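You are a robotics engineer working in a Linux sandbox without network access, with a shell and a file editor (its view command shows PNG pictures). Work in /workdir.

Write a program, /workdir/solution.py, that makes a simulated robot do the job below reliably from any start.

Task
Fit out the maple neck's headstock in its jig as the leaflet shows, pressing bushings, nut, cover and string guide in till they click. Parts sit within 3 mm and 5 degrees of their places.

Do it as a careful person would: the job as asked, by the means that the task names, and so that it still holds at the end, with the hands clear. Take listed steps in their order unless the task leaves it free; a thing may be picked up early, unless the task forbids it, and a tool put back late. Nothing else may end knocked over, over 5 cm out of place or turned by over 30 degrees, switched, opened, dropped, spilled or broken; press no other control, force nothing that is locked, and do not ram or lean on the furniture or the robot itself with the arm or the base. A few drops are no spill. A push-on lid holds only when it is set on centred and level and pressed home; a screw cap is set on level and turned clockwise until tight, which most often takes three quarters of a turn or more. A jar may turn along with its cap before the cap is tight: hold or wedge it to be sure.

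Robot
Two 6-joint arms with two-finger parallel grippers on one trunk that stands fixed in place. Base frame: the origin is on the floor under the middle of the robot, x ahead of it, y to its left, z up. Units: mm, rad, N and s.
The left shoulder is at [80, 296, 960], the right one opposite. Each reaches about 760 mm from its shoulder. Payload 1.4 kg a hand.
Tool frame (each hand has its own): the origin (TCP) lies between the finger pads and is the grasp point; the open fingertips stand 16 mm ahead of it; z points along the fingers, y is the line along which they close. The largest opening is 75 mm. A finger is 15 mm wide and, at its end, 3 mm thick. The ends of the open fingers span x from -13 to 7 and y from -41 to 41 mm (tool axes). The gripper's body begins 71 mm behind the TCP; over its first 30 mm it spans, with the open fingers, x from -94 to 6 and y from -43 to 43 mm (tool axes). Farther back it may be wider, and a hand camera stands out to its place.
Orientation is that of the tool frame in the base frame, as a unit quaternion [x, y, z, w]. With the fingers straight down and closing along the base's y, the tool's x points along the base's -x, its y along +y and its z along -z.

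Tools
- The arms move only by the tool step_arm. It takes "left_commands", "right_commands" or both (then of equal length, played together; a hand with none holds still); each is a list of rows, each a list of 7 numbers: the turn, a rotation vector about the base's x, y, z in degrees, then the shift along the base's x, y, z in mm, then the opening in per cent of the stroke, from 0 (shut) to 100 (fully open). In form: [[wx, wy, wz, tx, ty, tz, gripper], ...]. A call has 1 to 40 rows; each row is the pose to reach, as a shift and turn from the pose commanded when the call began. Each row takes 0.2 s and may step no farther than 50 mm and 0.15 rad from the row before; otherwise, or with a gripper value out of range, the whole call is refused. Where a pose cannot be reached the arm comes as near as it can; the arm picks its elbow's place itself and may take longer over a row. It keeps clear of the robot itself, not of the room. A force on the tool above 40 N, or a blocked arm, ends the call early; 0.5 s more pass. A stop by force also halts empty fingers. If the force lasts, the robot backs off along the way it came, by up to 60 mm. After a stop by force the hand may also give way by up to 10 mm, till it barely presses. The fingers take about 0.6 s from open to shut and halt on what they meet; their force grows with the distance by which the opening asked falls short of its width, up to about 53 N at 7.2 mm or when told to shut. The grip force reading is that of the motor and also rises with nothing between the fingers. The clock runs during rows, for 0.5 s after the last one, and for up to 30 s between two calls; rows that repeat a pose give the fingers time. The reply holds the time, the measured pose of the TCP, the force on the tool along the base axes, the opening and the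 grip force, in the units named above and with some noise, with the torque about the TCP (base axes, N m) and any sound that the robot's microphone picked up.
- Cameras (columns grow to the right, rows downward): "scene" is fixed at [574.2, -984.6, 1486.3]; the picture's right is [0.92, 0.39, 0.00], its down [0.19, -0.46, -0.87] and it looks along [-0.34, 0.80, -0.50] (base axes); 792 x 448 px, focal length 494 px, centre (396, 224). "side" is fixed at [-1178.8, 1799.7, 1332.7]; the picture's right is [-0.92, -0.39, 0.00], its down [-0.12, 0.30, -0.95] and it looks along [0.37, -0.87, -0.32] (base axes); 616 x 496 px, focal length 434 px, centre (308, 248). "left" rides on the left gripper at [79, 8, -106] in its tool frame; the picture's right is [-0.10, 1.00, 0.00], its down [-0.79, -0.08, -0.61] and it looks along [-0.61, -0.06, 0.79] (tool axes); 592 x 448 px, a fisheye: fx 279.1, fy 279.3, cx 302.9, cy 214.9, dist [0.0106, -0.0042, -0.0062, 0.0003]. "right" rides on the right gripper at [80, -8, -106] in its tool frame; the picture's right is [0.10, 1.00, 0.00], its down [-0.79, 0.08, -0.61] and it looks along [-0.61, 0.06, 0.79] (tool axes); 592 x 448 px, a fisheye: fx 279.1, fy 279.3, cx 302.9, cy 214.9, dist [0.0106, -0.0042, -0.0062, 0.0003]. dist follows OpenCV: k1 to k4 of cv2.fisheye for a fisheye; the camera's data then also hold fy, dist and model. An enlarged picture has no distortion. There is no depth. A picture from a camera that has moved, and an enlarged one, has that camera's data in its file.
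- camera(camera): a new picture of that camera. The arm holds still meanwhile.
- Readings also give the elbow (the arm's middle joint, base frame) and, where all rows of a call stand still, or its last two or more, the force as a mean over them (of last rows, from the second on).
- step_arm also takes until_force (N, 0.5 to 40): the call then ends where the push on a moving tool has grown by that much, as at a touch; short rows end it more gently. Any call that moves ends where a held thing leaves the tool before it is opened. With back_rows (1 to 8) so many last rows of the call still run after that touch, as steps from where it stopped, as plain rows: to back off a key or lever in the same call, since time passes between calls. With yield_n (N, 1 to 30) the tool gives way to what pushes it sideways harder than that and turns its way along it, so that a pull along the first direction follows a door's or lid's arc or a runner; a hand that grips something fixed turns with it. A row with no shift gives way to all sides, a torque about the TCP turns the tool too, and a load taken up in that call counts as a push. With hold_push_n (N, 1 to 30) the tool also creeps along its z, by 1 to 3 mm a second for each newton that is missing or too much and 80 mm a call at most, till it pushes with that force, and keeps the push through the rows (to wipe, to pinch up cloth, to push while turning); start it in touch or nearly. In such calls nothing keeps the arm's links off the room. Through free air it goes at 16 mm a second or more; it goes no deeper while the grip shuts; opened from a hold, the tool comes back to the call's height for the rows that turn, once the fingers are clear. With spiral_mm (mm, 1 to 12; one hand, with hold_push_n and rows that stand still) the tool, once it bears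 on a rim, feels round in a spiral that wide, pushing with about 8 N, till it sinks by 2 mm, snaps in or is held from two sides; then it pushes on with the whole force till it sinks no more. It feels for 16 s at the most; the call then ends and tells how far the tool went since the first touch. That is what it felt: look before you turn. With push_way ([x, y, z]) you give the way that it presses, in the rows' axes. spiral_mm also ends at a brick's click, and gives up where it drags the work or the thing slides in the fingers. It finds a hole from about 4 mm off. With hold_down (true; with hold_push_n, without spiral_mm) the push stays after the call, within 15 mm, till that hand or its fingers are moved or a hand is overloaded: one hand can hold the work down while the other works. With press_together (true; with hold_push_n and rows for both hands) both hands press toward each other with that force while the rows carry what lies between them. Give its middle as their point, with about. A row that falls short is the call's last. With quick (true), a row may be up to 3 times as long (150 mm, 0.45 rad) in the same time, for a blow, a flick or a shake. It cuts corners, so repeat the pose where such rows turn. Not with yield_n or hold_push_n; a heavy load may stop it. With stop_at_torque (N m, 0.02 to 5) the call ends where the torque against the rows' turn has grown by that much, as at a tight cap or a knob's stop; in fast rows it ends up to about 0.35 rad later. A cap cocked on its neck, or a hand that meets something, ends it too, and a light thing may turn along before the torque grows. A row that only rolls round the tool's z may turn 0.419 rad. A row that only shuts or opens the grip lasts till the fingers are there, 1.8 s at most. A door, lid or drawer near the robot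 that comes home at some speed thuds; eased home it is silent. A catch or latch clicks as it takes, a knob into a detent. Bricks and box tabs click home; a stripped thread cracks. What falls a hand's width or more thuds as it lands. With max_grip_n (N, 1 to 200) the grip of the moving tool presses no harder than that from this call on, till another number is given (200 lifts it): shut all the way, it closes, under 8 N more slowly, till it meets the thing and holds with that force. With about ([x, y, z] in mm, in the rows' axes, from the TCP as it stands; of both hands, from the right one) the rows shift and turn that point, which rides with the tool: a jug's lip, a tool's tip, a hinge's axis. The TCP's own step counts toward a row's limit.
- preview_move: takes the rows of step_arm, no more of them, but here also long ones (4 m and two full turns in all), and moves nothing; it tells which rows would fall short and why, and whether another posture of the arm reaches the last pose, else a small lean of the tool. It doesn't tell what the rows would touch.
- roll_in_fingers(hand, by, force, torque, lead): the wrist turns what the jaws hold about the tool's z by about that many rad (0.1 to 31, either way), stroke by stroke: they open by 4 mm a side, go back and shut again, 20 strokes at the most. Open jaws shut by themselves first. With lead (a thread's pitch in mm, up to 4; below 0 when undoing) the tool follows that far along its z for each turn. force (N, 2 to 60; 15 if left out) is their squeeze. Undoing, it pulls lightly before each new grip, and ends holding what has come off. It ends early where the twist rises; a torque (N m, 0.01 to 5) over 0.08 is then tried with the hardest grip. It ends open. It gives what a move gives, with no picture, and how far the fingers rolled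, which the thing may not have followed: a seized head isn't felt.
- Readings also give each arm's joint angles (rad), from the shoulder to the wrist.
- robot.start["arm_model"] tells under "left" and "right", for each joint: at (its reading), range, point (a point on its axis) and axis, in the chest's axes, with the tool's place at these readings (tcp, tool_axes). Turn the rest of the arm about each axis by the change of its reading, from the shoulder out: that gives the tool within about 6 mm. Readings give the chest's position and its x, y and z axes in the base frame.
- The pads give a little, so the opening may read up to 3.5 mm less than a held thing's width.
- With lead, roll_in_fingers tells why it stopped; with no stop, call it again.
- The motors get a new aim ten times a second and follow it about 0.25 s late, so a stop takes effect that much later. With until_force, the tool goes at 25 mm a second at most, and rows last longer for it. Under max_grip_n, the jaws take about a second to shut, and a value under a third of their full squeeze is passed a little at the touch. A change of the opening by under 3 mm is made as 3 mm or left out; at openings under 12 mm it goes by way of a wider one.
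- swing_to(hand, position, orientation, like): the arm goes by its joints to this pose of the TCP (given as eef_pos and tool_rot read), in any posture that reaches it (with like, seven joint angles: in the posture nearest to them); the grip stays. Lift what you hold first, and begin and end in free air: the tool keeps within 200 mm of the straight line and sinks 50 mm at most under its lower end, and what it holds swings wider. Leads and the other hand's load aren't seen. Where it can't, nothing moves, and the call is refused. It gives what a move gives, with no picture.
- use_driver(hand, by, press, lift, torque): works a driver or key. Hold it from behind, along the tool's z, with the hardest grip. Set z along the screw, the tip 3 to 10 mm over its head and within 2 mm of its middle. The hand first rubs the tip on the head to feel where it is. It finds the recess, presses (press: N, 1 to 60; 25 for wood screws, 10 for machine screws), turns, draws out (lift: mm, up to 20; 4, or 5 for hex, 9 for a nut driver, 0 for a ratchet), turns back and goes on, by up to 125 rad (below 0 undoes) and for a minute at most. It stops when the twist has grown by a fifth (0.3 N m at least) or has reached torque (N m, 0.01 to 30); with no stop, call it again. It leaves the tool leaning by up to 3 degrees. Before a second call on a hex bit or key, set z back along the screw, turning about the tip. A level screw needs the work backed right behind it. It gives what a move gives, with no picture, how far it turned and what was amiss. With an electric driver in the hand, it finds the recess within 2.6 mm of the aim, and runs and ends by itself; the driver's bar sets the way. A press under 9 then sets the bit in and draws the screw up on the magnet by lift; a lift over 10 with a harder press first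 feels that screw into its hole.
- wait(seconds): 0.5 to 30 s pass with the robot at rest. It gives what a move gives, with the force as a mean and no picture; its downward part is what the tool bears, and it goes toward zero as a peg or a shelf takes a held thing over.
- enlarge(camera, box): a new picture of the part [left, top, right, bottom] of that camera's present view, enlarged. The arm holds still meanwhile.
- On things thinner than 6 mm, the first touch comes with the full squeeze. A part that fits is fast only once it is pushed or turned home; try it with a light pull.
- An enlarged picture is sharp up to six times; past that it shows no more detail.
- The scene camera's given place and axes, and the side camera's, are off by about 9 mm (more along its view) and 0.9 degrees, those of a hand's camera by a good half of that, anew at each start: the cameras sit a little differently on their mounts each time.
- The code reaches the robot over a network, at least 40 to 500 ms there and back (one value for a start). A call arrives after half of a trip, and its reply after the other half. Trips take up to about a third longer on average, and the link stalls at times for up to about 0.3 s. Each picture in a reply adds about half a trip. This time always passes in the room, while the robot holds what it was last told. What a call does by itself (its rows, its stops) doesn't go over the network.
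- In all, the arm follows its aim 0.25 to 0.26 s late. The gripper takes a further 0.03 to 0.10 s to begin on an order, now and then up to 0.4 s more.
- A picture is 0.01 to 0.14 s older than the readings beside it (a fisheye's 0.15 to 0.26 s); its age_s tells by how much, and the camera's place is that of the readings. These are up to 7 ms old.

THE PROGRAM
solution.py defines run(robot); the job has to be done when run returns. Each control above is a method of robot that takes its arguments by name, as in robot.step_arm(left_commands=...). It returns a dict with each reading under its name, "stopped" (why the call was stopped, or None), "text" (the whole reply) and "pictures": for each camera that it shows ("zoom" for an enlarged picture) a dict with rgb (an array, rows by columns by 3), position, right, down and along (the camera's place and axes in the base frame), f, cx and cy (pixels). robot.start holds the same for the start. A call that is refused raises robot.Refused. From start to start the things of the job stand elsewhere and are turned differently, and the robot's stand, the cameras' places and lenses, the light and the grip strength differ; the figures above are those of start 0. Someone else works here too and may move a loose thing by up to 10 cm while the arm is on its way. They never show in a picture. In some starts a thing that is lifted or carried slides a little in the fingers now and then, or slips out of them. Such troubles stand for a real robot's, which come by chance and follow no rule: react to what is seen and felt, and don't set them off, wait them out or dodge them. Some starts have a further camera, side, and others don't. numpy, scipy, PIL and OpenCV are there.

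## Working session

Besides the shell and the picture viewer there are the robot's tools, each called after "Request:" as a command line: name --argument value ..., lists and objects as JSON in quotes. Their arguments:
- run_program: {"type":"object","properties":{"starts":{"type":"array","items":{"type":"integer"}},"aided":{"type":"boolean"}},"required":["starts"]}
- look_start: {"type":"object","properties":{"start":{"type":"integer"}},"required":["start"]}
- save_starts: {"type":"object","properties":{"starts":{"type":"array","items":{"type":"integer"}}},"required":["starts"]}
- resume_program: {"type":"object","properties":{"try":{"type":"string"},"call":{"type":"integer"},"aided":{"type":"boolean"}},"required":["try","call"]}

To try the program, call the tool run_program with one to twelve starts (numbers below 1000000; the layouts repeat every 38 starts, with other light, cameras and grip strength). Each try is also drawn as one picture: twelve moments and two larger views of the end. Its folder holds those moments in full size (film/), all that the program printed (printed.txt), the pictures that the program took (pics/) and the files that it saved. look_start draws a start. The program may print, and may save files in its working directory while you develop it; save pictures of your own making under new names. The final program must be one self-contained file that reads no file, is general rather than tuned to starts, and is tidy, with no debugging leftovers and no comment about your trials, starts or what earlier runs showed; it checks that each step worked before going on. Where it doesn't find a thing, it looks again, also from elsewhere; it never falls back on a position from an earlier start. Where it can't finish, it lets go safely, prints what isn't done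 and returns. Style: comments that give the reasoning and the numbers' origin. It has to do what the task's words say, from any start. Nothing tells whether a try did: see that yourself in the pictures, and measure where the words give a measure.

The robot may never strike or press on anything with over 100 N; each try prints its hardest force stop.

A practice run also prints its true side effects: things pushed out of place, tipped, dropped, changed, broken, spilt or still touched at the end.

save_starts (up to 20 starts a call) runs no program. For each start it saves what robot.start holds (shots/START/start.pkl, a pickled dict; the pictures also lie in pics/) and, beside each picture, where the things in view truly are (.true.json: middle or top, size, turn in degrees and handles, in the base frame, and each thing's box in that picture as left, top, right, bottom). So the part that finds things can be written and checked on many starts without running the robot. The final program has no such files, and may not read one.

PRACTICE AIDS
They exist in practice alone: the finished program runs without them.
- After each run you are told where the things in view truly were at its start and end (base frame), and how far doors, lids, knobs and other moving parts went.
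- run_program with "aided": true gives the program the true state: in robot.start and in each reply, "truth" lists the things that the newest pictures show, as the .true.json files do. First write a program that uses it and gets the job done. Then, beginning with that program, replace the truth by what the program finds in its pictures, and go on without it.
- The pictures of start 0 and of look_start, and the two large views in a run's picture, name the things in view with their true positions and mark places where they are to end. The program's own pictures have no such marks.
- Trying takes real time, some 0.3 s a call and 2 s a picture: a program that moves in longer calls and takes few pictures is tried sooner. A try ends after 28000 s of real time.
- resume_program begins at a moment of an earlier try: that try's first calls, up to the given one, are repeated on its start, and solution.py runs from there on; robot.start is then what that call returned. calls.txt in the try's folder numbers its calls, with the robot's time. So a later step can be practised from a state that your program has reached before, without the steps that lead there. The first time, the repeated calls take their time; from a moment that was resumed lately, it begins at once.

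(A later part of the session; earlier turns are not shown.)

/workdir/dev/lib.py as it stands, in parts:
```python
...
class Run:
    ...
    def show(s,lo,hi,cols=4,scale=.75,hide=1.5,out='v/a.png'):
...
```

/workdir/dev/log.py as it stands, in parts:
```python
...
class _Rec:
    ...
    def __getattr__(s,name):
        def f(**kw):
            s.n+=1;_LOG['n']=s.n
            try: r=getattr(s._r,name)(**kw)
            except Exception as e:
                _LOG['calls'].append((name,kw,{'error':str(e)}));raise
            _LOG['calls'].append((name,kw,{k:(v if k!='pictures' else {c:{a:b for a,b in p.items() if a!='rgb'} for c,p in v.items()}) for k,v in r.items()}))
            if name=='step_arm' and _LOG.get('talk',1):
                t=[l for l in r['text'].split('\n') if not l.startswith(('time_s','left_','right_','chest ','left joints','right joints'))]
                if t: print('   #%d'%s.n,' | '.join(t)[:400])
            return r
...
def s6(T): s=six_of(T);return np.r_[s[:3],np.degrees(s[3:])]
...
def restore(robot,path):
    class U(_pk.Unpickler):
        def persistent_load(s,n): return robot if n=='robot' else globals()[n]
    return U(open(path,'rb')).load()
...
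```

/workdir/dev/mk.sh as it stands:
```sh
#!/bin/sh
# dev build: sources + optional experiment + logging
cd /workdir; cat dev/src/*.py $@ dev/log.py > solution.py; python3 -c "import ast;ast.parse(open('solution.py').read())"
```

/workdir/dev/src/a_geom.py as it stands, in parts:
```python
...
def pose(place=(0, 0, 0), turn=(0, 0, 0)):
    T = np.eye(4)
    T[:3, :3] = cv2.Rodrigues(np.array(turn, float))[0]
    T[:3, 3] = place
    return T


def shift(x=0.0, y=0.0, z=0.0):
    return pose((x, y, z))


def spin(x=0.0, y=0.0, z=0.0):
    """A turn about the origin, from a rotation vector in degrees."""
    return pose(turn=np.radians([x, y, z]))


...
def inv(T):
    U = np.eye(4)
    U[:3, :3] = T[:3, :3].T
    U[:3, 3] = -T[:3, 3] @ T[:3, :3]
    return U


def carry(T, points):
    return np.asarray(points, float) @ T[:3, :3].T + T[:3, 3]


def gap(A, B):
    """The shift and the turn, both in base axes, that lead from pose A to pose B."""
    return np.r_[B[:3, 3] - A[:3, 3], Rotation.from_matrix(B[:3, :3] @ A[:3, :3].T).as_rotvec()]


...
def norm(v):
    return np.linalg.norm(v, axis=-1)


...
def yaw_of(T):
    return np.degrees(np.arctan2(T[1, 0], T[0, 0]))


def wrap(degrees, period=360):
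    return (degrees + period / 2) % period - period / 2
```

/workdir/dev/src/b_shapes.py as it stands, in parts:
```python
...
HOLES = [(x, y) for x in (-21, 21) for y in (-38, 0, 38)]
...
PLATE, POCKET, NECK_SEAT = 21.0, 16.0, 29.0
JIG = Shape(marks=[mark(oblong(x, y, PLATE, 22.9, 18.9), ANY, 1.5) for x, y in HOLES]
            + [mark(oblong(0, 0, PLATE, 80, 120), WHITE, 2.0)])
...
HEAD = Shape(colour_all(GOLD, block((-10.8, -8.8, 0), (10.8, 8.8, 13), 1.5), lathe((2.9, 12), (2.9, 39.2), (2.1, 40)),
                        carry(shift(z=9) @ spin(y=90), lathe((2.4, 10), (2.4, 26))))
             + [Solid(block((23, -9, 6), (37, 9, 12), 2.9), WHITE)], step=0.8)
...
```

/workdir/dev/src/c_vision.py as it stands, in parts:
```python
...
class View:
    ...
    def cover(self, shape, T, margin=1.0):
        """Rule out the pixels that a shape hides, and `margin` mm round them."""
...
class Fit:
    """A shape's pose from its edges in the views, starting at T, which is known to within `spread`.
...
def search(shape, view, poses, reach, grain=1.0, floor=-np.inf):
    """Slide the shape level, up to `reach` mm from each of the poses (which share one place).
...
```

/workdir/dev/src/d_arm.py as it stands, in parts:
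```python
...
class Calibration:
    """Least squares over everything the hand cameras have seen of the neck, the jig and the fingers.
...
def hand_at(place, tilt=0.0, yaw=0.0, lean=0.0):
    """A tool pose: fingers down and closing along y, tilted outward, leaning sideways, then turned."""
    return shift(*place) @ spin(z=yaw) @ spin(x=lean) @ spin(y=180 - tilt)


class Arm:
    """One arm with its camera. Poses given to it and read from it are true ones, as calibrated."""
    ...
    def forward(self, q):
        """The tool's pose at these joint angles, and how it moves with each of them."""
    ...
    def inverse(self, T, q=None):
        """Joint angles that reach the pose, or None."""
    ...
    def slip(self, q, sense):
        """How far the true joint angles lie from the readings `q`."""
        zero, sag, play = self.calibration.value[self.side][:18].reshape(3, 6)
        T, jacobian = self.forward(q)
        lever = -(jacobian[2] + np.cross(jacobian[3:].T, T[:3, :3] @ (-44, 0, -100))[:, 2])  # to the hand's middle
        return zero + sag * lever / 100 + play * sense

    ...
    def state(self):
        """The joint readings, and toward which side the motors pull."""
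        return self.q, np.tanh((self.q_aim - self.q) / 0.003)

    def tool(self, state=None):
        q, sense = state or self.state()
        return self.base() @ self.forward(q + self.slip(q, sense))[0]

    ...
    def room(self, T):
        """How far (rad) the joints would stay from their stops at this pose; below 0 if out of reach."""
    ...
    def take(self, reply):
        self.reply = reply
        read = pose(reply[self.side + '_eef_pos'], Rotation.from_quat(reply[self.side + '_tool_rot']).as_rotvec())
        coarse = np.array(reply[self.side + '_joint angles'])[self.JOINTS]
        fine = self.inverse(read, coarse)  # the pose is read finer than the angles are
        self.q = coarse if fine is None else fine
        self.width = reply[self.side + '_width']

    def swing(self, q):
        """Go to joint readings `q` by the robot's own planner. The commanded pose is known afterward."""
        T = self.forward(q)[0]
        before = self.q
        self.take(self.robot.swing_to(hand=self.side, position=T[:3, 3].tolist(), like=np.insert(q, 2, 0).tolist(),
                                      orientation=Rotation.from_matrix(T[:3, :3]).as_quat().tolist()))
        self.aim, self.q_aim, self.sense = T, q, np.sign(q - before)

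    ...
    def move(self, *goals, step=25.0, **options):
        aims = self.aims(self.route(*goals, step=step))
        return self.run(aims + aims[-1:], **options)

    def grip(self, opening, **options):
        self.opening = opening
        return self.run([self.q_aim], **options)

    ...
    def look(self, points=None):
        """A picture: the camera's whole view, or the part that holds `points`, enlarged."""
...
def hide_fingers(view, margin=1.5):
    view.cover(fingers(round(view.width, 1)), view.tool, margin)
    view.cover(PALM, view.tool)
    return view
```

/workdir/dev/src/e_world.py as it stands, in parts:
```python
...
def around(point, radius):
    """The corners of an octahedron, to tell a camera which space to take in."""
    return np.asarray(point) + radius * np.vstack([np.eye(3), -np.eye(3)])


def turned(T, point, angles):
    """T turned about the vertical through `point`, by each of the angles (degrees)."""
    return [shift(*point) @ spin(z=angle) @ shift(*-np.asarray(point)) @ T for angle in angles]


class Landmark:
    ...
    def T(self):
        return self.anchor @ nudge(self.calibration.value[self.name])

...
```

Request:
resume_program --try "015_start5" --call 31 --aided true

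```text
start 5: the program ran to its end; ended at 117 s after 33 calls; force stops 0; side effects: none; picture: runs/016_start5/film.png
truly, at the start (base frame, mm): fretted maple neck middle [307.0, 2.0, 753.0], turned -90.0 degrees; gold machine head middle [445.0, -334.0, 760.0], turned -18.0 degrees; gold machine head middle [453.0, -18.0, 760.0], turned 96.0 degrees; gold machine head middle [395.0, -259.0, 760.0], turned -86.0 degrees; gold machine head middle [392.0, -187.0, 760.0], turned 165.0 degrees; gold machine head middle [401.0, -122.0, 760.0], turned -62.0 degrees; gold machine head middle [469.0, -120.0, 760.0], turned -167.0 degrees; gold bushing middle [430.0, 362.0, 757.0], turned -78.0 degrees; gold bushing middle [430.0, 326.0, 757.0], turned -86.0 degrees; gold bushing middle [418.0, 292.0, 757.0], turned -94.0 degrees; gold bushing middle [418.0, 246.0, 757.0], turned -94.0 degrees; gold bushing middle [419.0, 209.0, 757.0], turned -96.0 degrees; gold bushing middle [415.0, 155.0, 757.0], turned -96.0 degrees; truss rod cover middle [425.0, 115.0, 753.0], turned -90.0 degrees; silver string guide middle [425.0, 73.0, 753.0], turned -90.0 degrees; white string nut middle [425.0, 37.0, 757.0], turned -90.0 degrees
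truly, at the end (base frame, mm): fretted maple neck middle [307.0, 2.0, 753.0], turned -90.0 degrees; gold machine head middle [445.0, -334.0, 760.0], turned -18.0 degrees; gold machine head middle [453.0, -18.0, 760.0], turned 96.0 degrees; gold machine head middle [395.0, -259.0, 760.0], turned -86.0 degrees; gold machine head middle [392.0, -187.0, 760.0], turned 165.0 degrees; gold machine head middle [401.0, -122.0, 760.0], turned -62.0 degrees; gold machine head middle [469.0, -120.0, 760.0], turned -167.0 degrees; gold bushing middle [430.0, 362.0, 757.0], turned -78.0 degrees; gold bushing middle [430.0, 326.0, 757.0], turned -86.0 degrees; gold bushing middle [418.0, 292.0, 757.0], turned -94.0 degrees; gold bushing middle [418.0, 246.0, 757.0], turned -94.0 degrees; gold bushing middle [419.0, 209.0, 757.0], turned -96.0 degrees; gold bushing middle [415.0, 155.0, 757.0], turned -96.0 degrees; truss rod cover middle [425.0, 115.0, 753.0], turned -90.0 degrees; silver string guide middle [425.0, 73.0, 753.0], turned -90.0 degrees; white string nut middle [425.0, 37.0, 757.0], turned -90.0 degrees
 57.  17. -65.  16. -11.] F [-2.7  2.7 13.4] None
still t=71.8 tool [ 369.86 -374.15  753.03] aim-read [ -4.75  -3.78 -21.86] dq [ -5.  57.  17. -65.  16. -11.] F [-3.   2.6 15.1] None
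up50 t=74.6 tool [ 360.8  -372.68  773.6 ] aim-read [  4.25  -5.38 -42.66] dq [  -5.  114.   15. -147.   16.   -4.] F [ 0.9  0.9 -2.2] None
down25 t=76.4 tool [ 368.03 -374.57  761.1 ] aim-read [ -2.95  -3.38 -29.96] dq [ -6.  83.  11. -85.  12.  -5.] F [0.6 0.2 1.2] None
swing t=77.2 tool [ 367.44 -375.12  761.04] aim-read [ 0.1 -0.4 -0.3] dq [-0. -1.  2. -4.  2. -0.] F [ 0.4  0.2 -0.4] None
above t=78.4 tool [ 370.29 -373.18  814.12] aim-read [ 3.5  -1.53  4.73] dq [  0.  -7. -13.   9.   6.   3.] F [ 2.  -1.3 -1.9] None
near t=80.4 tool [ 369.69 -374.4   768.61] aim-read [-3.12 -0.1  -4.78] dq [-4. 11.  7. -9. -5. -7.] F [0.5 1.  1.2] None
push t=83.0 tool [ 369.67 -374.24  752.72] aim-read [-3.42 -0.1  10.52] dq [ -4. -29.  -1.  39.  -5.  -7.] F [-2.8  2.1 10.1] None
still t=84.0 tool [ 369.67 -374.24  752.72] aim-read [-3.42 -0.1  10.52] dq [ -4. -29.  -1.  39.  -5.  -7.] F [-2.1  1.   9.9] None
up50 t=86.8 tool [ 362.82 -373.78  781.19] aim-read [  3.68  -1.   -17.58] dq [ -2.  39.  17. -74.  -5.  -6.] F [ 0.3  0.9 -2.6] None
down25 t=88.6 tool [ 368.95 -375.11  767.4 ] aim-read [-2.42  0.4  -3.58] dq [-2.  8.  6. -6. -5. -6.] F [1.2 0.8 2.5] None
swing t=89.4 tool [ 368.63 -374.66  767.22] aim-read [ 0.1 -0.4 -0.1] dq [-2.  1. -1.  1. -2. -0.] F [ 1.6  0.1 -0.7] None
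above t=90.6 tool [ 371.5  -376.22  811.91] aim-read [2.1  0.67 6.93] dq [  6. -17.  -7.  13.   6.   8.] F [ 1.9 -1.7 -2. ] None
near t=92.6 tool [ 369.86 -372.56  769.21] aim-read [-2.41  1.71 -5.38] dq [  2.  12.   8. -12.  -7. -10.] F [ 4.  -0.8 -0.4] None
   #29 the right tool went since the first touch: [0.0, -0.1, 0.0]
spiral t=111.0 tool [ 370.32 -371.71  752.43] aim-read [-3.11  1.51 10.82] dq [ -0. -29.  -1.  41.  -8. -12.] F [-3.4  0.  11.7] None
still t=112.0 tool [ 370.3  -371.9   752.43] aim-read [-3.11  1.61 10.82] dq [  0. -30.  -1.  41.  -8. -12.] F [-4.  -0.4 12.1] None
up50 t=114.7 tool [ 363.65 -369.78  777.75] aim-read [  3.99  -0.19 -14.08] dq [ -1.  35.   7. -55.  -9. -11.] F [-2.6 -0.3 -1.4] None
down25 t=116.5 tool [ 370.5  -371.21  765.37] aim-read [-2.71  1.31 -1.58] dq [ -2.   4.   3.   3. -10. -11.] F [ 0.3 -0.2  1.7] None
swing t=117.3 tool [ 369.78 -372.43  765.22] aim-read [ 0.2  0.5 -0.1] dq [ 1.  1. -0. -0. -0.  1.] F [ 0.4  0.2 -0.2] None
calls 33 pics 0 real 21 s cpu 1 s
```

```bash
cd /workdir && cat $(ls -d runs/* | tail -1)/printed.txt
```

```text
above t=50.7 tool [ 371.58 -376.59  807.61] aim-read [ 1.05 -3.06 -1.19] dq [ -3.   2.   1. -10.   8. -11.] F [-5.   1.9 -0.1] None
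near t=52.5 tool [ 370.14 -375.47  767.71] aim-read [-2.81  4.11 -3.88] dq [ 7.  8.  9. -6. -9. -3.] F [ 0.2 -0.5  1. ] None
   #4 stopped in row 7 (right hand): the force on the tool changed by as much as was asked; the commanded pose now lies on the row's line, as far along as the tool got
touch t=54.5 tool [ 369.6  -373.99  754.04] aim-read [ -3.48  -0.01 -14.88] dq [  4.  40.  10. -40.  14.   7.] F [-0.6  0.3  0. ] stopped in row 7 (right hand): the force on the tool changed by as much as was asked; the commanded pose now lies on the row's line, as far along as the tool got
still t=55.5 tool [ 369.6  -373.99  754.04] aim-read [ -3.48  -0.01 -14.88] dq [  4.  40.  10. -40.  14.   7.] F [-0.9  0.4 -0.9] None
up50 t=58.3 tool [ 364.95 -373.72  796.12] aim-read [  1.02  -0.51 -57.18] dq [   6.  145.   40. -188.   15.    8.] F [ 0.  -0.4 -2.6] None
down25 t=60.0 tool [ 372.56 -375.51  783.52] aim-read [ -6.58   1.29 -44.38] dq [   7.  114.   35. -126.   15.    7.] F [ 0.2 -0.1  2.2] None
swing t=60.9 tool [ 372.38 -374.28  783.59] aim-read [ 0.2 -0.2 -0.3] dq [-0.  1. -1. -0.  0. -0.] F [-0.2 -0.4  0.4] None
above t=62.0 tool [ 369.34 -375.99  811.6 ] aim-read [ 3.39 -3.74  7.25] dq [ -3. -13. -15.  15.  10.  -8.] F [ 0.9  0.  -3.2] None
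near t=64.1 tool [ 369.6  -375.83  770.59] aim-read [-3.01  0.9  -6.5 ] dq [ 6. 19.  5. -9.  9. -4.] F [0.1 0.3 2.3] None
plain t=66.1 tool [ 369.88 -373.32  753.78] aim-read [-2.8   3.3  -6.86] dq [  2.  19.   5. -11. -12.   4.] F [-1.5 -1.   3.3] None
deeper t=67.3 tool [ 369.86 -373.76  753.57] aim-read [ 2.85 -1.99 -8.64] dq [ -8.  27.  -6. -27. -10. -13.] F [-4.4  1.7  5. ] None
deeper t=68.5 tool [ 370.07 -373.85  753.37] aim-read [ -4.    -0.49 -14.45] dq [ -6.  37.  13. -40.  -7. -12.] F [ 0.4  1.7 10.1] None
deeper t=69.6 tool [ 369.85 -374.15  753.23] aim-read [ -4.66  -3.79 -18.06] dq [ -5.  46.  16. -53.  16. -11.] F [-3.8  2.8 10.9] None
deeper t=70.8 tool [ 369.86 -374.15  753.03] aim-read [ -4.75  -3.78 -21.86] dq [ -5.  57.  17. -65.  16. -11.] F [-2.7  2.7 13.4] None
still t=71.8 tool [ 369.86 -374.15  753.03] aim-read [ -4.75  -3.78 -21.86] dq [ -5.  57.  17. -65.  16. -11.] F [-3.   2.6 15.1] None
up50 t=74.6 tool [ 360.8  -372.68  773.6 ] aim-read [  4.25  -5.38 -42.66] dq [  -5.  114.   15. -147.   16.   -4.] F [ 0.9  0.9 -2.2] None
down25 t=76.4 tool [ 368.03 -374.57  761.1 ] aim-read [ -2.95  -3.38 -29.96] dq [ -6.  83.  11. -85.  12.  -5.] F [0.6 0.2 1.2] None
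swing t=77.2 tool [ 367.44 -375.12  761.04] aim-read [ 0.1 -0.4 -0.3] dq [-0. -1.  2. -4.  2. -0.] F [ 0.4  0.2 -0.4] None
above t=78.4 tool [ 370.29 -373.18  814.12] aim-read [ 3.5  -1.53  4.73] dq [  0.  -7. -13.   9.   6.   3.] F [ 2.  -1.3 -1.9] None
near t=80.4 tool [ 369.69 -374.4   768.61] aim-read [-3.12 -0.1  -4.78] dq [-4. 11.  7. -9. -5. -7.] F [0.5 1.  1.2] None
push t=83.0 tool [ 369.67 -374.24  752.72] aim-read [-3.42 -0.1  10.52] dq [ -4. -29.  -1.  39.  -5.  -7.] F [-2.8  2.1 10.1] None
still t=84.0 tool [ 369.67 -374.24  752.72] aim-read [-3.42 -0.1  10.52] dq [ -4. -29.  -1.  39.  -5.  -7.] F [-2.1  1.   9.9] None
up50 t=86.8 tool [ 362.82 -373.78  781.19] aim-read [  3.68  -1.   -17.58] dq [ -2.  39.  17. -74.  -5.  -6.] F [ 0.3  0.9 -2.6] None
down25 t=88.6 tool [ 368.95 -375.11  767.4 ] aim-read [-2.42  0.4  -3.58] dq [-2.  8.  6. -6. -5. -6.] F [1.2 0.8 2.5] None
swing t=89.4 tool [ 368.63 -374.66  767.22] aim-read [ 0.1 -0.4 -0.1] dq [-2.  1. -1.  1. -2. -0.] F [ 1.6  0.1 -0.7] None
above t=90.6 tool [ 371.5  -376.22  811.91] aim-read [2.1  0.67 6.93] dq [  6. -17.  -7.  13.   6.   8.] F [ 1.9 -1.7 -2. ] None
near t=92.6 tool [ 369.86 -372.56  769.21] aim-read [-2.41  1.71 -5.38] dq [  2.  12.   8. -12.  -7. -10.] F [ 4.  -0.8 -0.4] None
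   #29 the right tool went since the first touch: [0.0, -0.1, 0.0]
spiral t=111.0 tool [ 370.32 -371.71  752.43] aim-read [-3.11  1.51 10.82] dq [ -0. -29.  -1.  41.  -8. -12.] F [-3.4  0.  11.7] None
still t=112.0 tool [ 370.3  -371.9   752.43] aim-read [-3.11  1.61 10.82] dq [  0. -30.  -1.  41.  -8. -12.] F [-4.  -0.4 12.1] None
up50 t=114.7 tool [ 363.65 -369.78  777.75] aim-read [  3.99  -0.19 -14.08] dq [ -1.  35.   7. -55.  -9. -11.] F [-2.6 -0.3 -1.4] None
down25 t=116.5 tool [ 370.5  -371.21  765.37] aim-read [-2.71  1.31 -1.58] dq [ -2.   4.   3.   3. -10. -11.] F [ 0.3 -0.2  1.7] None
swing t=117.3 tool [ 369.78 -372.43  765.22] aim-read [ 0.2  0.5 -0.1] dq [ 1.  1. -0. -0. -0.  1.] F [ 0.4  0.2 -0.2] None
calls 33 pics 0 real 21 s cpu 1 s
```

```bash
cd /workdir && cat > dev/t.py <<'E'
exec(open('dev/lib.py').read())
r=Run('runs/016_start5')
class Rb: pass
rb=Rb();rb.start=pickle.load(open('shots/5/start.pkl','rb'));A=Arm(rb,'right',Calibration())
rows=[]
for name,kw,rep in r.log['calls']:
    A.take(rep)
    if name=='swing_to': aim=pose(kw['position'],Rotation.from_quat(kw['orientation']).as_rotvec());ok=True
    elif name=='step_arm' and 'aim' in dir():
        if len(kw)>1: ok=False
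        c=np.array(kw['right_commands'][-1]);p=aim[:3,3]+c[3:6];aim=pose(turn=np.radians(c[:3]))@aim;aim[:3,3]=p
    else: continue
    if ok:
        dq=A.inverse(aim,A.q)-A.q;J=A.forward(A.q)[1]
        tau=J[:3].T@np.array(rep['right_contact_force'])/1000+J[3:].T@np.array(rep['right_moment'])
        rows.append((dq,tau));print((dq*1000).round(0),tau)
dq,tau=np.array(rows).transpose(1,0,2);print(-(dq*tau).sum(0)/(dq*dq).sum(0))
print(r.log['calls'][5][2]['text'])
E
python3 dev/t.py
```

```text
[-0.  1. -1. -0.  0. -0.] [-0.16 -0.09 -0.01  0.05  0.11  0.  ]
[ -3. -13. -15.  15.  10.  -8.] [ 0.05  0.74  0.13 -0.43 -0.08  0.02]
[ 6. 19.  5. -9.  9. -4.] [ 0.12 -0.64 -0.3   0.15 -0.05 -0.01]
[  2.  19.   5. -11. -12.   4.] [-0.39 -0.78  0.02  0.4   0.24 -0.07]
[ -8.  27.  -6. -27. -10. -13.] [ 0.16 -0.62  1.16  1.25  0.    0.1 ]
[ -6.  37.  13. -40.  -7. -12.] [ 0.55 -3.09 -1.46  0.39 -0.09  0.08]
[ -5.  46.  16. -53.  16. -11.] [ 0.51 -2.49  0.17  1.41 -0.16  0.17]
[ -5.  57.  17. -65.  16. -11.] [ 0.58 -3.45 -0.61  1.27 -0.24  0.15]
[ -5.  57.  17. -65.  16. -11.] [ 0.51 -3.91 -0.73  1.41 -0.22  0.16]
[ -5. -17. -12.  11.  16.  -4.] [ 0.24  0.42 -0.07 -0.37 -0.3   0.13]
[-6. 15.  3. -8. 12. -5.] [ 0.09 -0.4  -0.32 -0.01 -0.09  0.03]
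[-0. -1.  2. -4.  2. -0.] [ 0.11  0.06 -0.07 -0.09 -0.08 -0.01]
[  0.  -7. -13.   9.   6.   3.] [-0.23  0.22 -0.54 -0.64  0.09 -0.07]
[-4. 11.  7. -9. -5. -7.] [ 0.29 -0.33 -0.21  0.07 -0.09  0.1 ]
[-2.  1. -1.  1. -2. -0.] [ 0.13 -0.11 -0.54 -0.42 -0.05  0.03]
[  6. -17.  -7.  13.   6.   8.] [-0.34  0.25 -0.52 -0.64  0.09 -0.11]
[  2.  12.   8. -12.  -7. -10.] [ 0.06 -0.58 -1.52 -0.92 -0.05 -0.05]
[ 1.  1. -0. -0. -0.  1.] [ 0.13  0.   -0.11 -0.08 -0.04 -0.03]
[52.02 57.61 28.74 21.58  9.84  9.57]
time_s: 58.3
left_eef_pos: [349.2, 299.7, 948.3]
left_tool_rot: [-0.003, 0.999, -0.001, 0.038]
left_contact_force: [0.4, 1.0, 0.5]
left_moment: [-0.01, 0.0, 0.04]
left_width: 75.1
left_grasp_force: 0.0
left_joint angles: [0.0, 0.169, 0.0, 1.758, 1.138, 1.569, 0.005]
left_elbow: [125.0, 299.9, 1220.0]
right_eef_pos: [360.4, -373.3, 797.8]
right_tool_rot: [0.007, 1.0, -0.002, -0.023]
right_contact_force: [0.0, -0.4, -2.6]
right_moment: [0.03, -0.07, 0.01]
right_width: 0.0
right_grasp_force: 36.7
right_joint angles: [-0.204, 0.557, 0.0, 1.883, 0.747, 1.585, -0.19]
right_elbow: [216.0, -332.0, 1183.9]
right joints allow a turn about the tool's z of: [2.269, -1.92]
chest position: [0.1, 0.0, 959.9]
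chest axes: [[1.0, 0.0, 0.0], [0.0, 1.0, 0.0], [0.0, 0.0, 1.0]]
```

```bash
cd /workdir && cat > dev/x3.py <<'E'
def run(robot):
    cal,A,L_,neck,jig,truth=restore(robot,'/workdir/runs/015_start5/ck_cal.pkl')
    A.grip(0);rng=np.random.default_rng(0);D=[]
    for P,t,y in (((370,-375,740.),0,0),((600,-330,740.),30,0)):
        P=np.array(P)
        A.move(hand_at(P+(0,0,120),t,y),hand_at(P+(0,0,40),t,y));A.move(hand_at(P+(0,0,12),t,y),step=4)
        q0=A.q.copy();J=A.forward(q0)[1]/[[1000],[1000],[1000],[1],[1],[1]];K=np.array([80,80,80,10,10,10])
        for F in [(0,0,-6),(0,0,-12),(0,0,-20),(0,0,-28)]+[(rng.uniform(-5,5),rng.uniform(-5,5),-rng.uniform(18,28)) for _ in range(8)]:
            q=q0+J[:3].T@np.array(F)/K
            A.run([A.q_aim+(q-A.q_aim)*k/4 for k in (1,2,3,4,4,4,4,4)]);r=A.reply
            J=A.forward(A.q)[1]/[[1000],[1000],[1000],[1],[1],[1]]
            tau=J[:3].T@np.array(r['right_mean force'])+J[3:].T@np.array(r['right_moment'])
            print(np.array(F),np.array(r['right_mean force']),r['right_moment'],A.tool()[:3,3],((A.q_aim-A.q)*1000).round(0),((A.q-q0)*1000).round(0));D.append((A.q_aim-A.q,tau))
        A.run([A.q_aim+(q0-A.q_aim)*k/4 for k in (1,2,3,4)]);A.move(hand_at(P+(0,0,120),t,y))
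    dq,tau=np.array(D).transpose(1,0,2);print(-(dq*tau).sum(0)/(dq*dq).sum(0))
E
dev/mk.sh dev/x3.py; sed -i "s/'left joints','right joints'/'left joints','right joints','left joint','right joint'/" dev/log.py
```

```text
(no output)
```

Request:
resume_program --try "015_start5" --call 31 --aided true

```text
start 5: the program ran to its end; ended at 119 s after 33 calls; force stops 0; side effects: none; picture: runs/017_start5/film.png
truly, at the start (base frame, mm): fretted maple neck middle [307.0, 2.0, 753.0], turned -90.0 degrees; gold machine head middle [445.0, -334.0, 760.0], turned -18.0 degrees; gold machine head middle [453.0, -18.0, 760.0], turned 96.0 degrees; gold machine head middle [395.0, -259.0, 760.0], turned -86.0 degrees; gold machine head middle [392.0, -187.0, 760.0], turned 165.0 degrees; gold machine head middle [401.0, -122.0, 760.0], turned -62.0 degrees; gold machine head middle [469.0, -120.0, 760.0], turned -167.0 degrees; gold bushing middle [430.0, 362.0, 757.0], turned -78.0 degrees; gold bushing middle [430.0, 326.0, 757.0], turned -86.0 degrees; gold bushing middle [418.0, 292.0, 757.0], turned -94.0 degrees; gold bushing middle [418.0, 246.0, 757.0], turned -94.0 degrees; gold bushing middle [419.0, 209.0, 757.0], turned -96.0 degrees; gold bushing middle [415.0, 155.0, 757.0], turned -96.0 degrees; truss rod cover middle [425.0, 115.0, 753.0], turned -90.0 degrees; silver string guide middle [425.0, 73.0, 753.0], turned -90.0 degrees; white string nut middle [425.0, 37.0, 757.0], turned -90.0 degrees
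truly, at the end (base frame, mm): fretted maple neck middle [307.0, 2.0, 753.0], turned -90.0 degrees; gold machine head middle [445.0, -334.0, 760.0], turned -18.0 degrees; gold machine head middle [453.0, -18.0, 760.0], turned 96.0 degrees; gold machine head middle [395.0, -259.0, 760.0], turned -86.0 degrees; gold machine head middle [392.0, -187.0, 760.0], turned 165.0 degrees; gold machine head middle [401.0, -122.0, 760.0], turned -62.0 degrees; gold machine head middle [469.0, -120.0, 760.0], turned -167.0 degrees; gold bushing middle [430.0, 362.0, 757.0], turned -78.0 degrees; gold bushing middle [430.0, 326.0, 757.0], turned -86.0 degrees; gold bushing middle [418.0, 292.0, 757.0], turned -94.0 degrees; gold bushing middle [418.0, 246.0, 757.0], turned -94.0 degrees; gold bushing middle [419.0, 209.0, 757.0], turned -96.0 degrees; gold bushing middle [415.0, 155.0, 757.0], turned -96.0 degrees; truss rod cover middle [425.0, 115.0, 753.0], turned -90.0 degrees; silver string guide middle [425.0, 73.0, 753.0], turned -90.0 degrees; white string nut middle [425.0, 37.0, 757.0], turned -90.0 degrees
-2.  2.]
[ -3.76   1.71 -24.47] [ 4.59 -1.76 22.68] [-0.09, -0.16, -0.02] [ 366.05 -374.14  751.89] [  1.  96.  56. -32. -33.   4.] [ 1.  4.  5.  2. -6.  3.]
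[ 0  0 -6] [3.09 0.1  5.73] [-0.04, 0.09, -0.02] [ 598.68 -330.48  754.15] [-1. 38. 22. 43.  4. -1.] [ 1.  1.  0.  3. -3.  1.]
[  0   0 -12] [ 1.87  0.26 12.26] [-0.08, -0.06, -0.07] [ 597.74 -331.83  752.66] [ 1. 77. 37. 94.  6. -1.] [-1.  0.  7. -4. -4.  0.]
[  0   0 -20] [ 1.19  0.03 19.19] [-0.03, -0.1, -0.04] [ 594.61 -330.86  750.32] [ -0. 127.  64. 146.   7.  -1.] [ 0.  2. 10.  4. -3.  1.]
   #23 stops so far: 1 | stopped in row 8 (right hand): the arm was blocked (hand on something outside); the commanded pose is now the measured one
[  0   0 -28] [ 1.21  0.14 25.75] [-0.01, -0.07, 0.04] [ 599.38 -329.58  754.78] [ -1. 181.  97. 208.  11.  -1.] [ 1. -2.  5. -5. -6.  1.]
   #24 stops so far: 1
[  1.15  -1.16 -27.97] [-3.55  1.11  2.24] [0.01, -0.01, -0.05] [ 599.54 -330.37  754.97] [ -6. 179.  95. 190.  27.  -5.] [-1. -2.  4. -4. -3. -1.]
   #25 stops so far: 1
[  4.81   1.86 -24.5 ] [-8.22 -0.15  1.84] [-0.08, 0.05, 0.01] [ 641.48 -327.26  767.96] [  6. 108. 142. 191.  -8.  -4.] [   9.   38.  -72. -112.  -23.   12.]
   #26 stops so far: 1
[  1.88  -1.11 -19.35] [ 3.63  0.18 -1.96] [0.04, -0.03, -0.03] [ 625.3  -333.22  761.32] [ -8.  97. 140. 210.  18.   1.] [  0.  34. -68. -42.   9.  -7.]
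   #27 stops so far: 1
[  2.21   0.25 -21.1 ] [ 3.02 -0.09 -0.17] [-0.08, 0.07, 0.0] [ 625.95 -331.82  761.13] [ -0. 102. 144. 191.  -4.   4.] [  3.  36. -70. -43.  -3.  -1.]
   #28 stops so far: 1
[ -0.14   3.89 -27.34] [ 9.34 -1.86 -0.35] [-0.08, -0.11, 0.04] [ 596.7  -318.86  755.3 ] [ 12. 187. 119. 238. -26. -12.] [ 15.   0.  -8.  28. -34.  29.]
   #29 stops so far: 1
[ -1.42   0.72 -21.22] [-7.71  0.61  1.86] [0.08, 0.02, -0.01] [ 615.06 -323.65  768.25] [ -4. 136. 138. 176.  20. -12.] [  8.   4. -53.  11. -15.  11.]
   #30 stops so far: 1
[  0.94  -1.62 -21.92] [-1.19  0.32  1.42] [0.08, 0.0, 0.04] [ 622.02 -336.17  769.82] [ -7. 137. 132. 192.  23.   4.] [ -4.   6. -51. -29.  13. -13.]
   #31 stops so far: 1
[  3.9   -2.73 -24.23] [-1.18  0.7   2.11] [0.04, 0.05, -0.04] [ 626.07 -340.54  766.48] [ -9. 137. 129. 194.  19.   6.] [ -9.  17. -49. -60.  20. -15.]
   #32 stops so far: 1
   #33 right hand out of reach, approached as far as the arm can: row 4 (row 4: the arm is stretched; short by 42.0 mm and 0.087 rad) | stops so far: 1
[60.03 36.98 16.35  4.64  9.16  5.07]
calls 33 pics 0 real 21 s cpu 1 s
```

```bash
cd /workdir && head -8 $(ls -d runs/* | tail -1)/printed.txt
```

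```text
[ 0  0 -6] [ 3.2  -0.63  5.87] [-0.05, 0.05, 0.0] [ 369.48 -374.95  753.55] [ -2.  22.   9. -30.  -8.  -2.] [ 2.  0.  0. -1.  2.  2.]
[  0   0 -12] [-0.09  0.1  11.55] [-0.07, -0.12, 0.0] [ 369.43 -375.07  753.16] [ -1.  44.  17. -57. -12.  -1.] [ 1. -0.  3. -4. -0.  1.]
[  0   0 -20] [-0.69  0.77 19.26] [-0.1, -0.11, 0.01] [ 369.18 -375.48  752.86] [ -1.  73.  29. -95. -20.  -0.] [ 1.  0.  4. -6. -0.  1.]
[  0   0 -28] [-2.26  0.86 26.56] [-0.04, -0.3, 0.03] [ 369.24 -375.05  752.35] [  -1.  100.   44. -137.  -29.   -1.] [ 1.  3.  2. -5. -0.  1.]
[  1.37  -2.3  -18.41] [-1.21  2.34 18.12] [0.01, -0.16, 0.04] [ 370.07 -375.41  752.93] [  -8.   60.   22. -135.    8.  -12.] [ 0.  3. -2. -2.  6.  2.]
[ -4.83   3.13 -27.13] [ 4.15 -1.77 24.71] [-0.16, -0.24, 0.03] [ 365.32 -374.29  751.67] [  7. 109.  67. -13. -55.  12.] [ 1.  5.  5.  4. -9.  2.]
[  1.07   2.29 -23.44] [-2.   -1.79 21.48] [-0.06, -0.2, -0.01] [ 369.8  -374.72  752.56] [   8.   80.   35. -138.  -51.    8.] [  2.   4.  -1.  -2. -10.   2.]
[  4.35   3.16 -18.03] [-5.25 -1.92 16.27] [-0.08, -0.08, 0.04] [ 370.59 -374.63  752.87] [  14.   54.   14. -175.  -71.   11.] [  3.   3.  -3.  -2. -11.   2.]
```

```bash
cd /workdir && cat > dev/x4.py <<'E'
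K=np.array([80,80,80,10,10,10.])
def grasp(h,depth,tilt,yaw):
    s,c=np.sin(np.radians(tilt)),np.cos(np.radians(tilt));px=-.8+4*s
    pz=14.3-(depth-max((5.85-px)*s,(-7.4-px)*s))/c
    return hand_at((0,0,h),tilt,yaw)@shift(-px,0,-pz)
def trim(A,goal,point,tol=.25,tries=5,lead=0):
    "wrist-only trimming"
    for k in range(tries+1):
        T=A.tool();J=A.forward(A.q)[1];p=carry(T,point);Jp=J[:3]+np.cross(J[3:].T,p-T[:3,3]).T
        e=carry(goal,point)-p
        if lead: e=e-Jp[:,1]*(e[2]+lead)/Jp[2,1]
        yaw=gap(T,goal)[5];print('    trim',e,'%.2f'%np.degrees(yaw))
        if k==tries or (norm(e[:2])<tol and abs(yaw)<.012): break
        d=np.zeros(6);d[3:]=np.linalg.solve(np.vstack([Jp[:2,3:],J[5,3:]]),np.r_[e[:2],yaw])
        go=np.abs(d)>[9,9,9,.0008,.0008,.008]
        q=A.q_aim.copy();sense=np.sign(d);now=A.q+A.slip(*A.state());A.sense=np.where(go,sense,A.sense)
        want=now+d-A.slip(A.q,A.sense)+A.FRICTION*sense
        q[go]=want[go];A.run([q,q])
def push(A,force,rows=4,hold=2,**k):
    J=A.forward(A.q)[1];q=A.q+J[:3].T@np.array(force)/1000/K
    return A.run([A.q_aim+(q-A.q_aim)*min(1,(i+1)/rows) for i in range(rows+hold)],**k)
def lower(A,dz):
    J=A.forward(A.q)[1];q=A.q_aim.copy();q[1]=A.q[1]-dz/J[2,1]+A.FRICTION[1]-A.DROOP[1];A.sense[1]=1
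    q[3:]=A.q[3:]
    A.run([A.q_aim+(q-A.q_aim)*min(1,(i+1)/3) for i in range(5)])
def up(T,z): return shift(z=z)@T
def run(robot):
    cal,A,L_,neck,jig,truth=restore(robot,'/workdir/runs/015_start5/ck_cal.pkl')
    off=np.array([6,0,0]);heads=[t for t in truth if 'head' in t['name']]
    for t,(hx,hy),miss in zip(heads,HOLES,[(0,0),(0,0),(1.2,0),(0,1.2),(2,0),(0,2.5)]):
        H=shift(*(np.array(t['centre'])+off)[:2],740)@spin(z=t['yaw']+90)@shift(x=-13)
        goal=jig.T@shift(hx,hy,POCKET)@spin(z=0 if hx>0 else 180)
        best=max(((min(A.room(H@g),A.room(goal@g),A.room(up(goal@g,60)),.4)-tl*.003-abs(wrap(yaw_of(goal)+yw))*.001,tl,yw) for tl in (0,10,20,30) for yw in range(0,360,15) for g in [grasp(28,8,tl,yw)]))
        print('head',t['centre'],best)
        if best[0]<0: continue
        g=grasp(28,8,*best[1:]);A.opening=30
        here=A.tool();here[2,3]=860;G=H@g;G2=G.copy();G2[2,3]=860
        A.move(here,G2,up(G,40))
        v=hide_fingers(A.look(around(carry(H,(8,0,20)),42)))
        T,sc=search(HEAD,v,turned(H,H[:3,3],np.arange(-10,11,5)),12,.6,741);f=Fit(HEAD,[v],T,(3,3,.3,.01,.01,.1),1.5,741);H=f.T;print('  found',s6(H),'%.2f %.2f %d'%(sc,f.support,f.count))
        G=H@g;A.move(up(G,22),G,step=8);print('  landed',gap(G,A.tool())[:3])
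        A.grip(0);print('  width',A.width,A.reply['right_grasp_force'],gap(G,A.tool())[:3]);held=inv(A.tool())@H
        here=A.tool();here[2,3]=845;G=goal@inv(held);G2=G.copy();G2[2,3]=845
        A.move(up(A.tool(),15),here,G2,up(G,25),step=20);A.move(up(G,9),step=6)
        v=hide_fingers(A.look(around(carry(A.tool()@held,(0,0,15)),42)))
        f=Fit(HEAD,[v],v.tool@held,(1.5,1.5,.5,.05,.05,.1),2.);print('  held',s6(inv(v.tool@held)@f.T),'%.2f %d'%(f.support,f.count));held=inv(v.tool)@f.T
        v.cover(HEAD,f.T);fj=Fit(JIG,[v],jig.T,(1,1,.3,.003,.003,.005),1.);print('  jig',s6(inv(jig.T)@fj.T),'%.2f %d'%(fj.support,fj.count))
        goal=shift(*miss)@fj.T@inv(jig.T)@goal;G=goal@inv(held);print('  off',s6(inv(goal)@A.tool()@held))
        trim(A,G,held[:3,3],lead=5)
        lower(A,(A.tool()@held)[2,3]-goal[2,3]-3);print('  lowered',s6(inv(goal)@A.tool()@held),A.reply['right_mean force'])
        push(A,(0,0,-6));print('  pushed',s6(inv(goal)@A.tool()@held),A.reply['right_mean force'])
        if (A.tool()@held)[2,3]-goal[2,3]>2:
            A.look(around(carry(A.tool()@held,(0,0,15)),42))
            A.run([A.q_aim]*4,hold_push_n=8,spiral_mm=4,push_way=[0,0,-1]);print('  spiral',s6(inv(goal)@A.tool()@held),A.reply['time_s']);A.swing(A.q)
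        else: A.run([A.q])
        A.grip(20);A.move(up(A.tool(),30),step=8);A.look(around(carry(goal,(0,0,15)),42))
E
dev/mk.sh dev/x4.py
```

```text
(no output)
```

Request:
resume_program --try "015_start5" --call 31 --aided true

```text
start 5: the program crashed; ended at 129 s after 42 calls; force stops 0; side effects: hs head2 is still touched; picture: runs/018_start5/film.png
truly, at the start (base frame, mm): fretted maple neck middle [307.0, 2.0, 753.0], turned -90.0 degrees; gold machine head middle [445.0, -334.0, 760.0], turned -18.0 degrees; gold machine head middle [453.0, -18.0, 760.0], turned 96.0 degrees; gold machine head middle [395.0, -259.0, 760.0], turned -86.0 degrees; gold machine head middle [392.0, -187.0, 760.0], turned 165.0 degrees; gold machine head middle [401.0, -122.0, 760.0], turned -62.0 degrees; gold machine head middle [469.0, -120.0, 760.0], turned -167.0 degrees; gold bushing middle [430.0, 362.0, 757.0], turned -78.0 degrees; gold bushing middle [430.0, 326.0, 757.0], turned -86.0 degrees; gold bushing middle [418.0, 292.0, 757.0], turned -94.0 degrees; gold bushing middle [418.0, 246.0, 757.0], turned -94.0 degrees; gold bushing middle [419.0, 209.0, 757.0], turned -96.0 degrees; gold bushing middle [415.0, 155.0, 757.0], turned -96.0 degrees; truss rod cover middle [425.0, 115.0, 753.0], turned -90.0 degrees; silver string guide middle [425.0, 73.0, 753.0], turned -90.0 degrees; white string nut middle [425.0, 37.0, 757.0], turned -90.0 degrees
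truly, at the end (base frame, mm): fretted maple neck middle [307.0, 2.0, 753.0], turned -90.0 degrees; gold machine head middle [491.0, -291.0, 777.0], turned 90.0 degrees; gold machine head middle [486.0, -258.0, 776.0], turned 103.0 degrees; gold machine head middle [395.0, -259.0, 760.0], turned -86.0 degrees; gold machine head middle [392.0, -187.0, 760.0], turned 165.0 degrees; gold machine head middle [401.0, -122.0, 760.0], turned -62.0 degrees; gold machine head middle [469.0, -120.0, 760.0], turned -167.0 degrees; gold bushing middle [430.0, 362.0, 757.0], turned -78.0 degrees; gold bushing middle [430.0, 326.0, 757.0], turned -86.0 degrees; gold bushing middle [418.0, 292.0, 757.0], turned -94.0 degrees; gold bushing middle [418.0, 246.0, 757.0], turned -94.0 degrees; gold bushing middle [419.0, 209.0, 757.0], turned -96.0 degrees; gold bushing middle [415.0, 155.0, 757.0], turned -96.0 degrees; truss rod cover middle [425.0, 115.0, 753.0], turned -90.0 degrees; silver string guide middle [425.0, 73.0, 753.0], turned -90.0 degrees; white string nut middle [425.0, 37.0, 757.0], turned -90.0 degrees
9  739.58   -0.13   -0.04   72.12] 0.83 0.90 221
  landed [ 0.8   1.6  -1.49]
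  width 4.9 50.0 [ 0.7   2.29 -1.99]
  held [ 0.64 -0.06  0.19  0.19  0.46 -0.12] 0.96 176
  jig [ 0.22 -0.85 -0.34 -0.06  0.04 -0.16] 0.98 199
  off [ 1.32 -0.53  7.82  0.36  0.45  0.04]
    trim [ 2.62 -0.5  -5.  ] -0.04
    trim [-1.04  0.07 -5.  ] -0.01
    trim [ 0.37  0.51 -5.  ] -0.01
    trim [-0.18 -0.32 -5.  ] -0.03
    trim [-0.76 -0.02 -5.  ] -0.16
    trim [-0.66 -0.13 -5.  ] -0.15
  lowered [ 0.13 -0.29  3.34  0.18  0.76  0.2 ] [-1.19, 0.0, 1.41]
  pushed [ 0.88 -1.32  0.86  0.16  0.42  0.28] [0.47, -0.53, 4.88]
head [453.0, -18.0, 760.0] (np.float64(0.36986578757178284), 10, 180)
  found [ 469.63  -16.07  739.92    0.65    0.07 -174.12] 0.79 0.98 224
  landed [-1.52  2.82  0.39]
  width 4.6 49.8 [-1.38  3.17  0.29]
  held [ 0.58 -1.58 -0.14 -2.76 -0.92  0.47] 0.56 197
  jig [ 0.88  0.16  0.22 -0.15 -0.12  0.05] 0.87 270
  off [ 2.68 -0.57  6.88 -2.55 -1.32  0.14]
    trim [ 3.55 -0.48 -5.  ] -0.14
    trim [ 2.03 -1.38 -5.  ] -0.32
    trim [ 1.79 -0.27 -5.  ] -0.27
    trim [ 1.83 -0.27 -5.  ] -0.27
    trim [ 1.73 -0.26 -5.  ] -0.27
    trim [ 1.73 -0.26 -5.  ] -0.27
  lowered [ 1.29 -0.31  5.72 -1.91 -0.96  0.2 ] [-4.76, -0.68, 3.44]
  pushed [ 1.46 -0.85  5.42 -1.88 -0.98  0.3 ] [1.42, 0.39, 6.13]
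   #34 the right tool went since the first touch: [0.6, 0.1, -0.3]
  spiral [ 0.1   1.06  4.18 -3.09  1.21  0.13] 115.8
head [395.0, -259.0, 760.0] (np.float64(0.29005904104197733), 0, 90)
  found [ 387.34 -258.88  739.68   -0.19   -0.06    3.96] 0.89 1.00 215
  landed [ 0.58  1.7  -1.02]
  width 7.5 50.1 [-0.67  2.2  -3.19]
calls 42 pics 8 real 36 s cpu 4 s
Traceback (most recent call last):
  File "solution.py", line 829, in run
    try: _run(rec)
         ~~~~^^^^^
  File "solution.py", line 768, in run
    A.move(up(A.tool(),15),here,G2,up(G,25),step=20);A.move(up(G,9),step=6)
    ~~~~~~^^^^^^^^^^^^^^^^^^^^^^^^^^^^^^^^^^^^^^^^^^
  File "solution.py", line 627, in move
    aims = self.aims(self.route(*goals, step=step))
                     ~~~~~~~~~~^^^^^^^^^^^^^^^^^^^
  File "solution.py", line 601, in route
    raise Failure(f'the {self.side} arm cannot reach {goal[:3, 3].round()}')
<run_path>.Failure: the right arm cannot reach [ 509. -215.  845.]
```

```bash
cd /workdir && head -75 $(ls -d runs/* | tail -1)/printed.txt; python3 -c "
exec(open('dev/lib.py').read())
Run(sorted(glob.glob('runs/*'))[-1]).show(0,999,6,.55)"
```

```text
head [445.0, -334.0, 760.0] (np.float64(0.3548657875717829), 10, 195)
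  found [ 445.69 -344.89  739.58   -0.13   -0.04   72.12] 0.83 0.90 221
  landed [ 0.8   1.6  -1.49]
  width 4.9 50.0 [ 0.7   2.29 -1.99]
  held [ 0.64 -0.06  0.19  0.19  0.46 -0.12] 0.96 176
  jig [ 0.22 -0.85 -0.34 -0.06  0.04 -0.16] 0.98 199
  off [ 1.32 -0.53  7.82  0.36  0.45  0.04]
    trim [ 2.62 -0.5  -5.  ] -0.04
    trim [-1.04  0.07 -5.  ] -0.01
    trim [ 0.37  0.51 -5.  ] -0.01
    trim [-0.18 -0.32 -5.  ] -0.03
    trim [-0.76 -0.02 -5.  ] -0.16
    trim [-0.66 -0.13 -5.  ] -0.15
  lowered [ 0.13 -0.29  3.34  0.18  0.76  0.2 ] [-1.19, 0.0, 1.41]
  pushed [ 0.88 -1.32  0.86  0.16  0.42  0.28] [0.47, -0.53, 4.88]
head [453.0, -18.0, 760.0] (np.float64(0.36986578757178284), 10, 180)
  found [ 469.63  -16.07  739.92    0.65    0.07 -174.12] 0.79 0.98 224
  landed [-1.52  2.82  0.39]
  width 4.6 49.8 [-1.38  3.17  0.29]
  held [ 0.58 -1.58 -0.14 -2.76 -0.92  0.47] 0.56 197
  jig [ 0.88  0.16  0.22 -0.15 -0.12  0.05] 0.87 270
  off [ 2.68 -0.57  6.88 -2.55 -1.32  0.14]
    trim [ 3.55 -0.48 -5.  ] -0.14
    trim [ 2.03 -1.38 -5.  ] -0.32
    trim [ 1.79 -0.27 -5.  ] -0.27
    trim [ 1.83 -0.27 -5.  ] -0.27
    trim [ 1.73 -0.26 -5.  ] -0.27
    trim [ 1.73 -0.26 -5.  ] -0.27
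  lowered [ 1.29 -0.31  5.72 -1.91 -0.96  0.2 ] [-4.76, -0.68, 3.44]
  pushed [ 1.46 -0.85  5.42 -1.88 -0.98  0.3 ] [1.42, 0.39, 6.13]
   #34 the right tool went since the first touch: [0.6, 0.1, -0.3]
  spiral [ 0.1   1.06  4.18 -3.09  1.21  0.13] 115.8
head [395.0, -259.0, 760.0] (np.float64(0.29005904104197733), 0, 90)
  found [ 387.34 -258.88  739.68   -0.19   -0.06    3.96] 0.89 1.00 215
  landed [ 0.58  1.7  -1.02]
  width 7.5 50.1 [-0.67  2.2  -3.19]
calls 42 pics 8 real 36 s cpu 4 s
Traceback (most recent call last):
  File "solution.py", line 829, in run
    try: _run(rec)
         ~~~~^^^^^
  File "solution.py", line 768, in run
    A.move(up(A.tool(),15),here,G2,up(G,25),step=20);A.move(up(G,9),step=6)
    ~~~~~~^^^^^^^^^^^^^^^^^^^^^^^^^^^^^^^^^^^^^^^^^^
  File "solution.py", line 627, in move
    aims = self.aims(self.route(*goals, step=step))
                     ~~~~~~~~~~^^^^^^^^^^^^^^^^^^^
  File "solution.py", line 601, in route
    raise Failure(f'the {self.side} arm cannot reach {goal[:3, 3].round()}')
<run_path>.Failure: the right arm cannot reach [ 509. -215.  845.]
```

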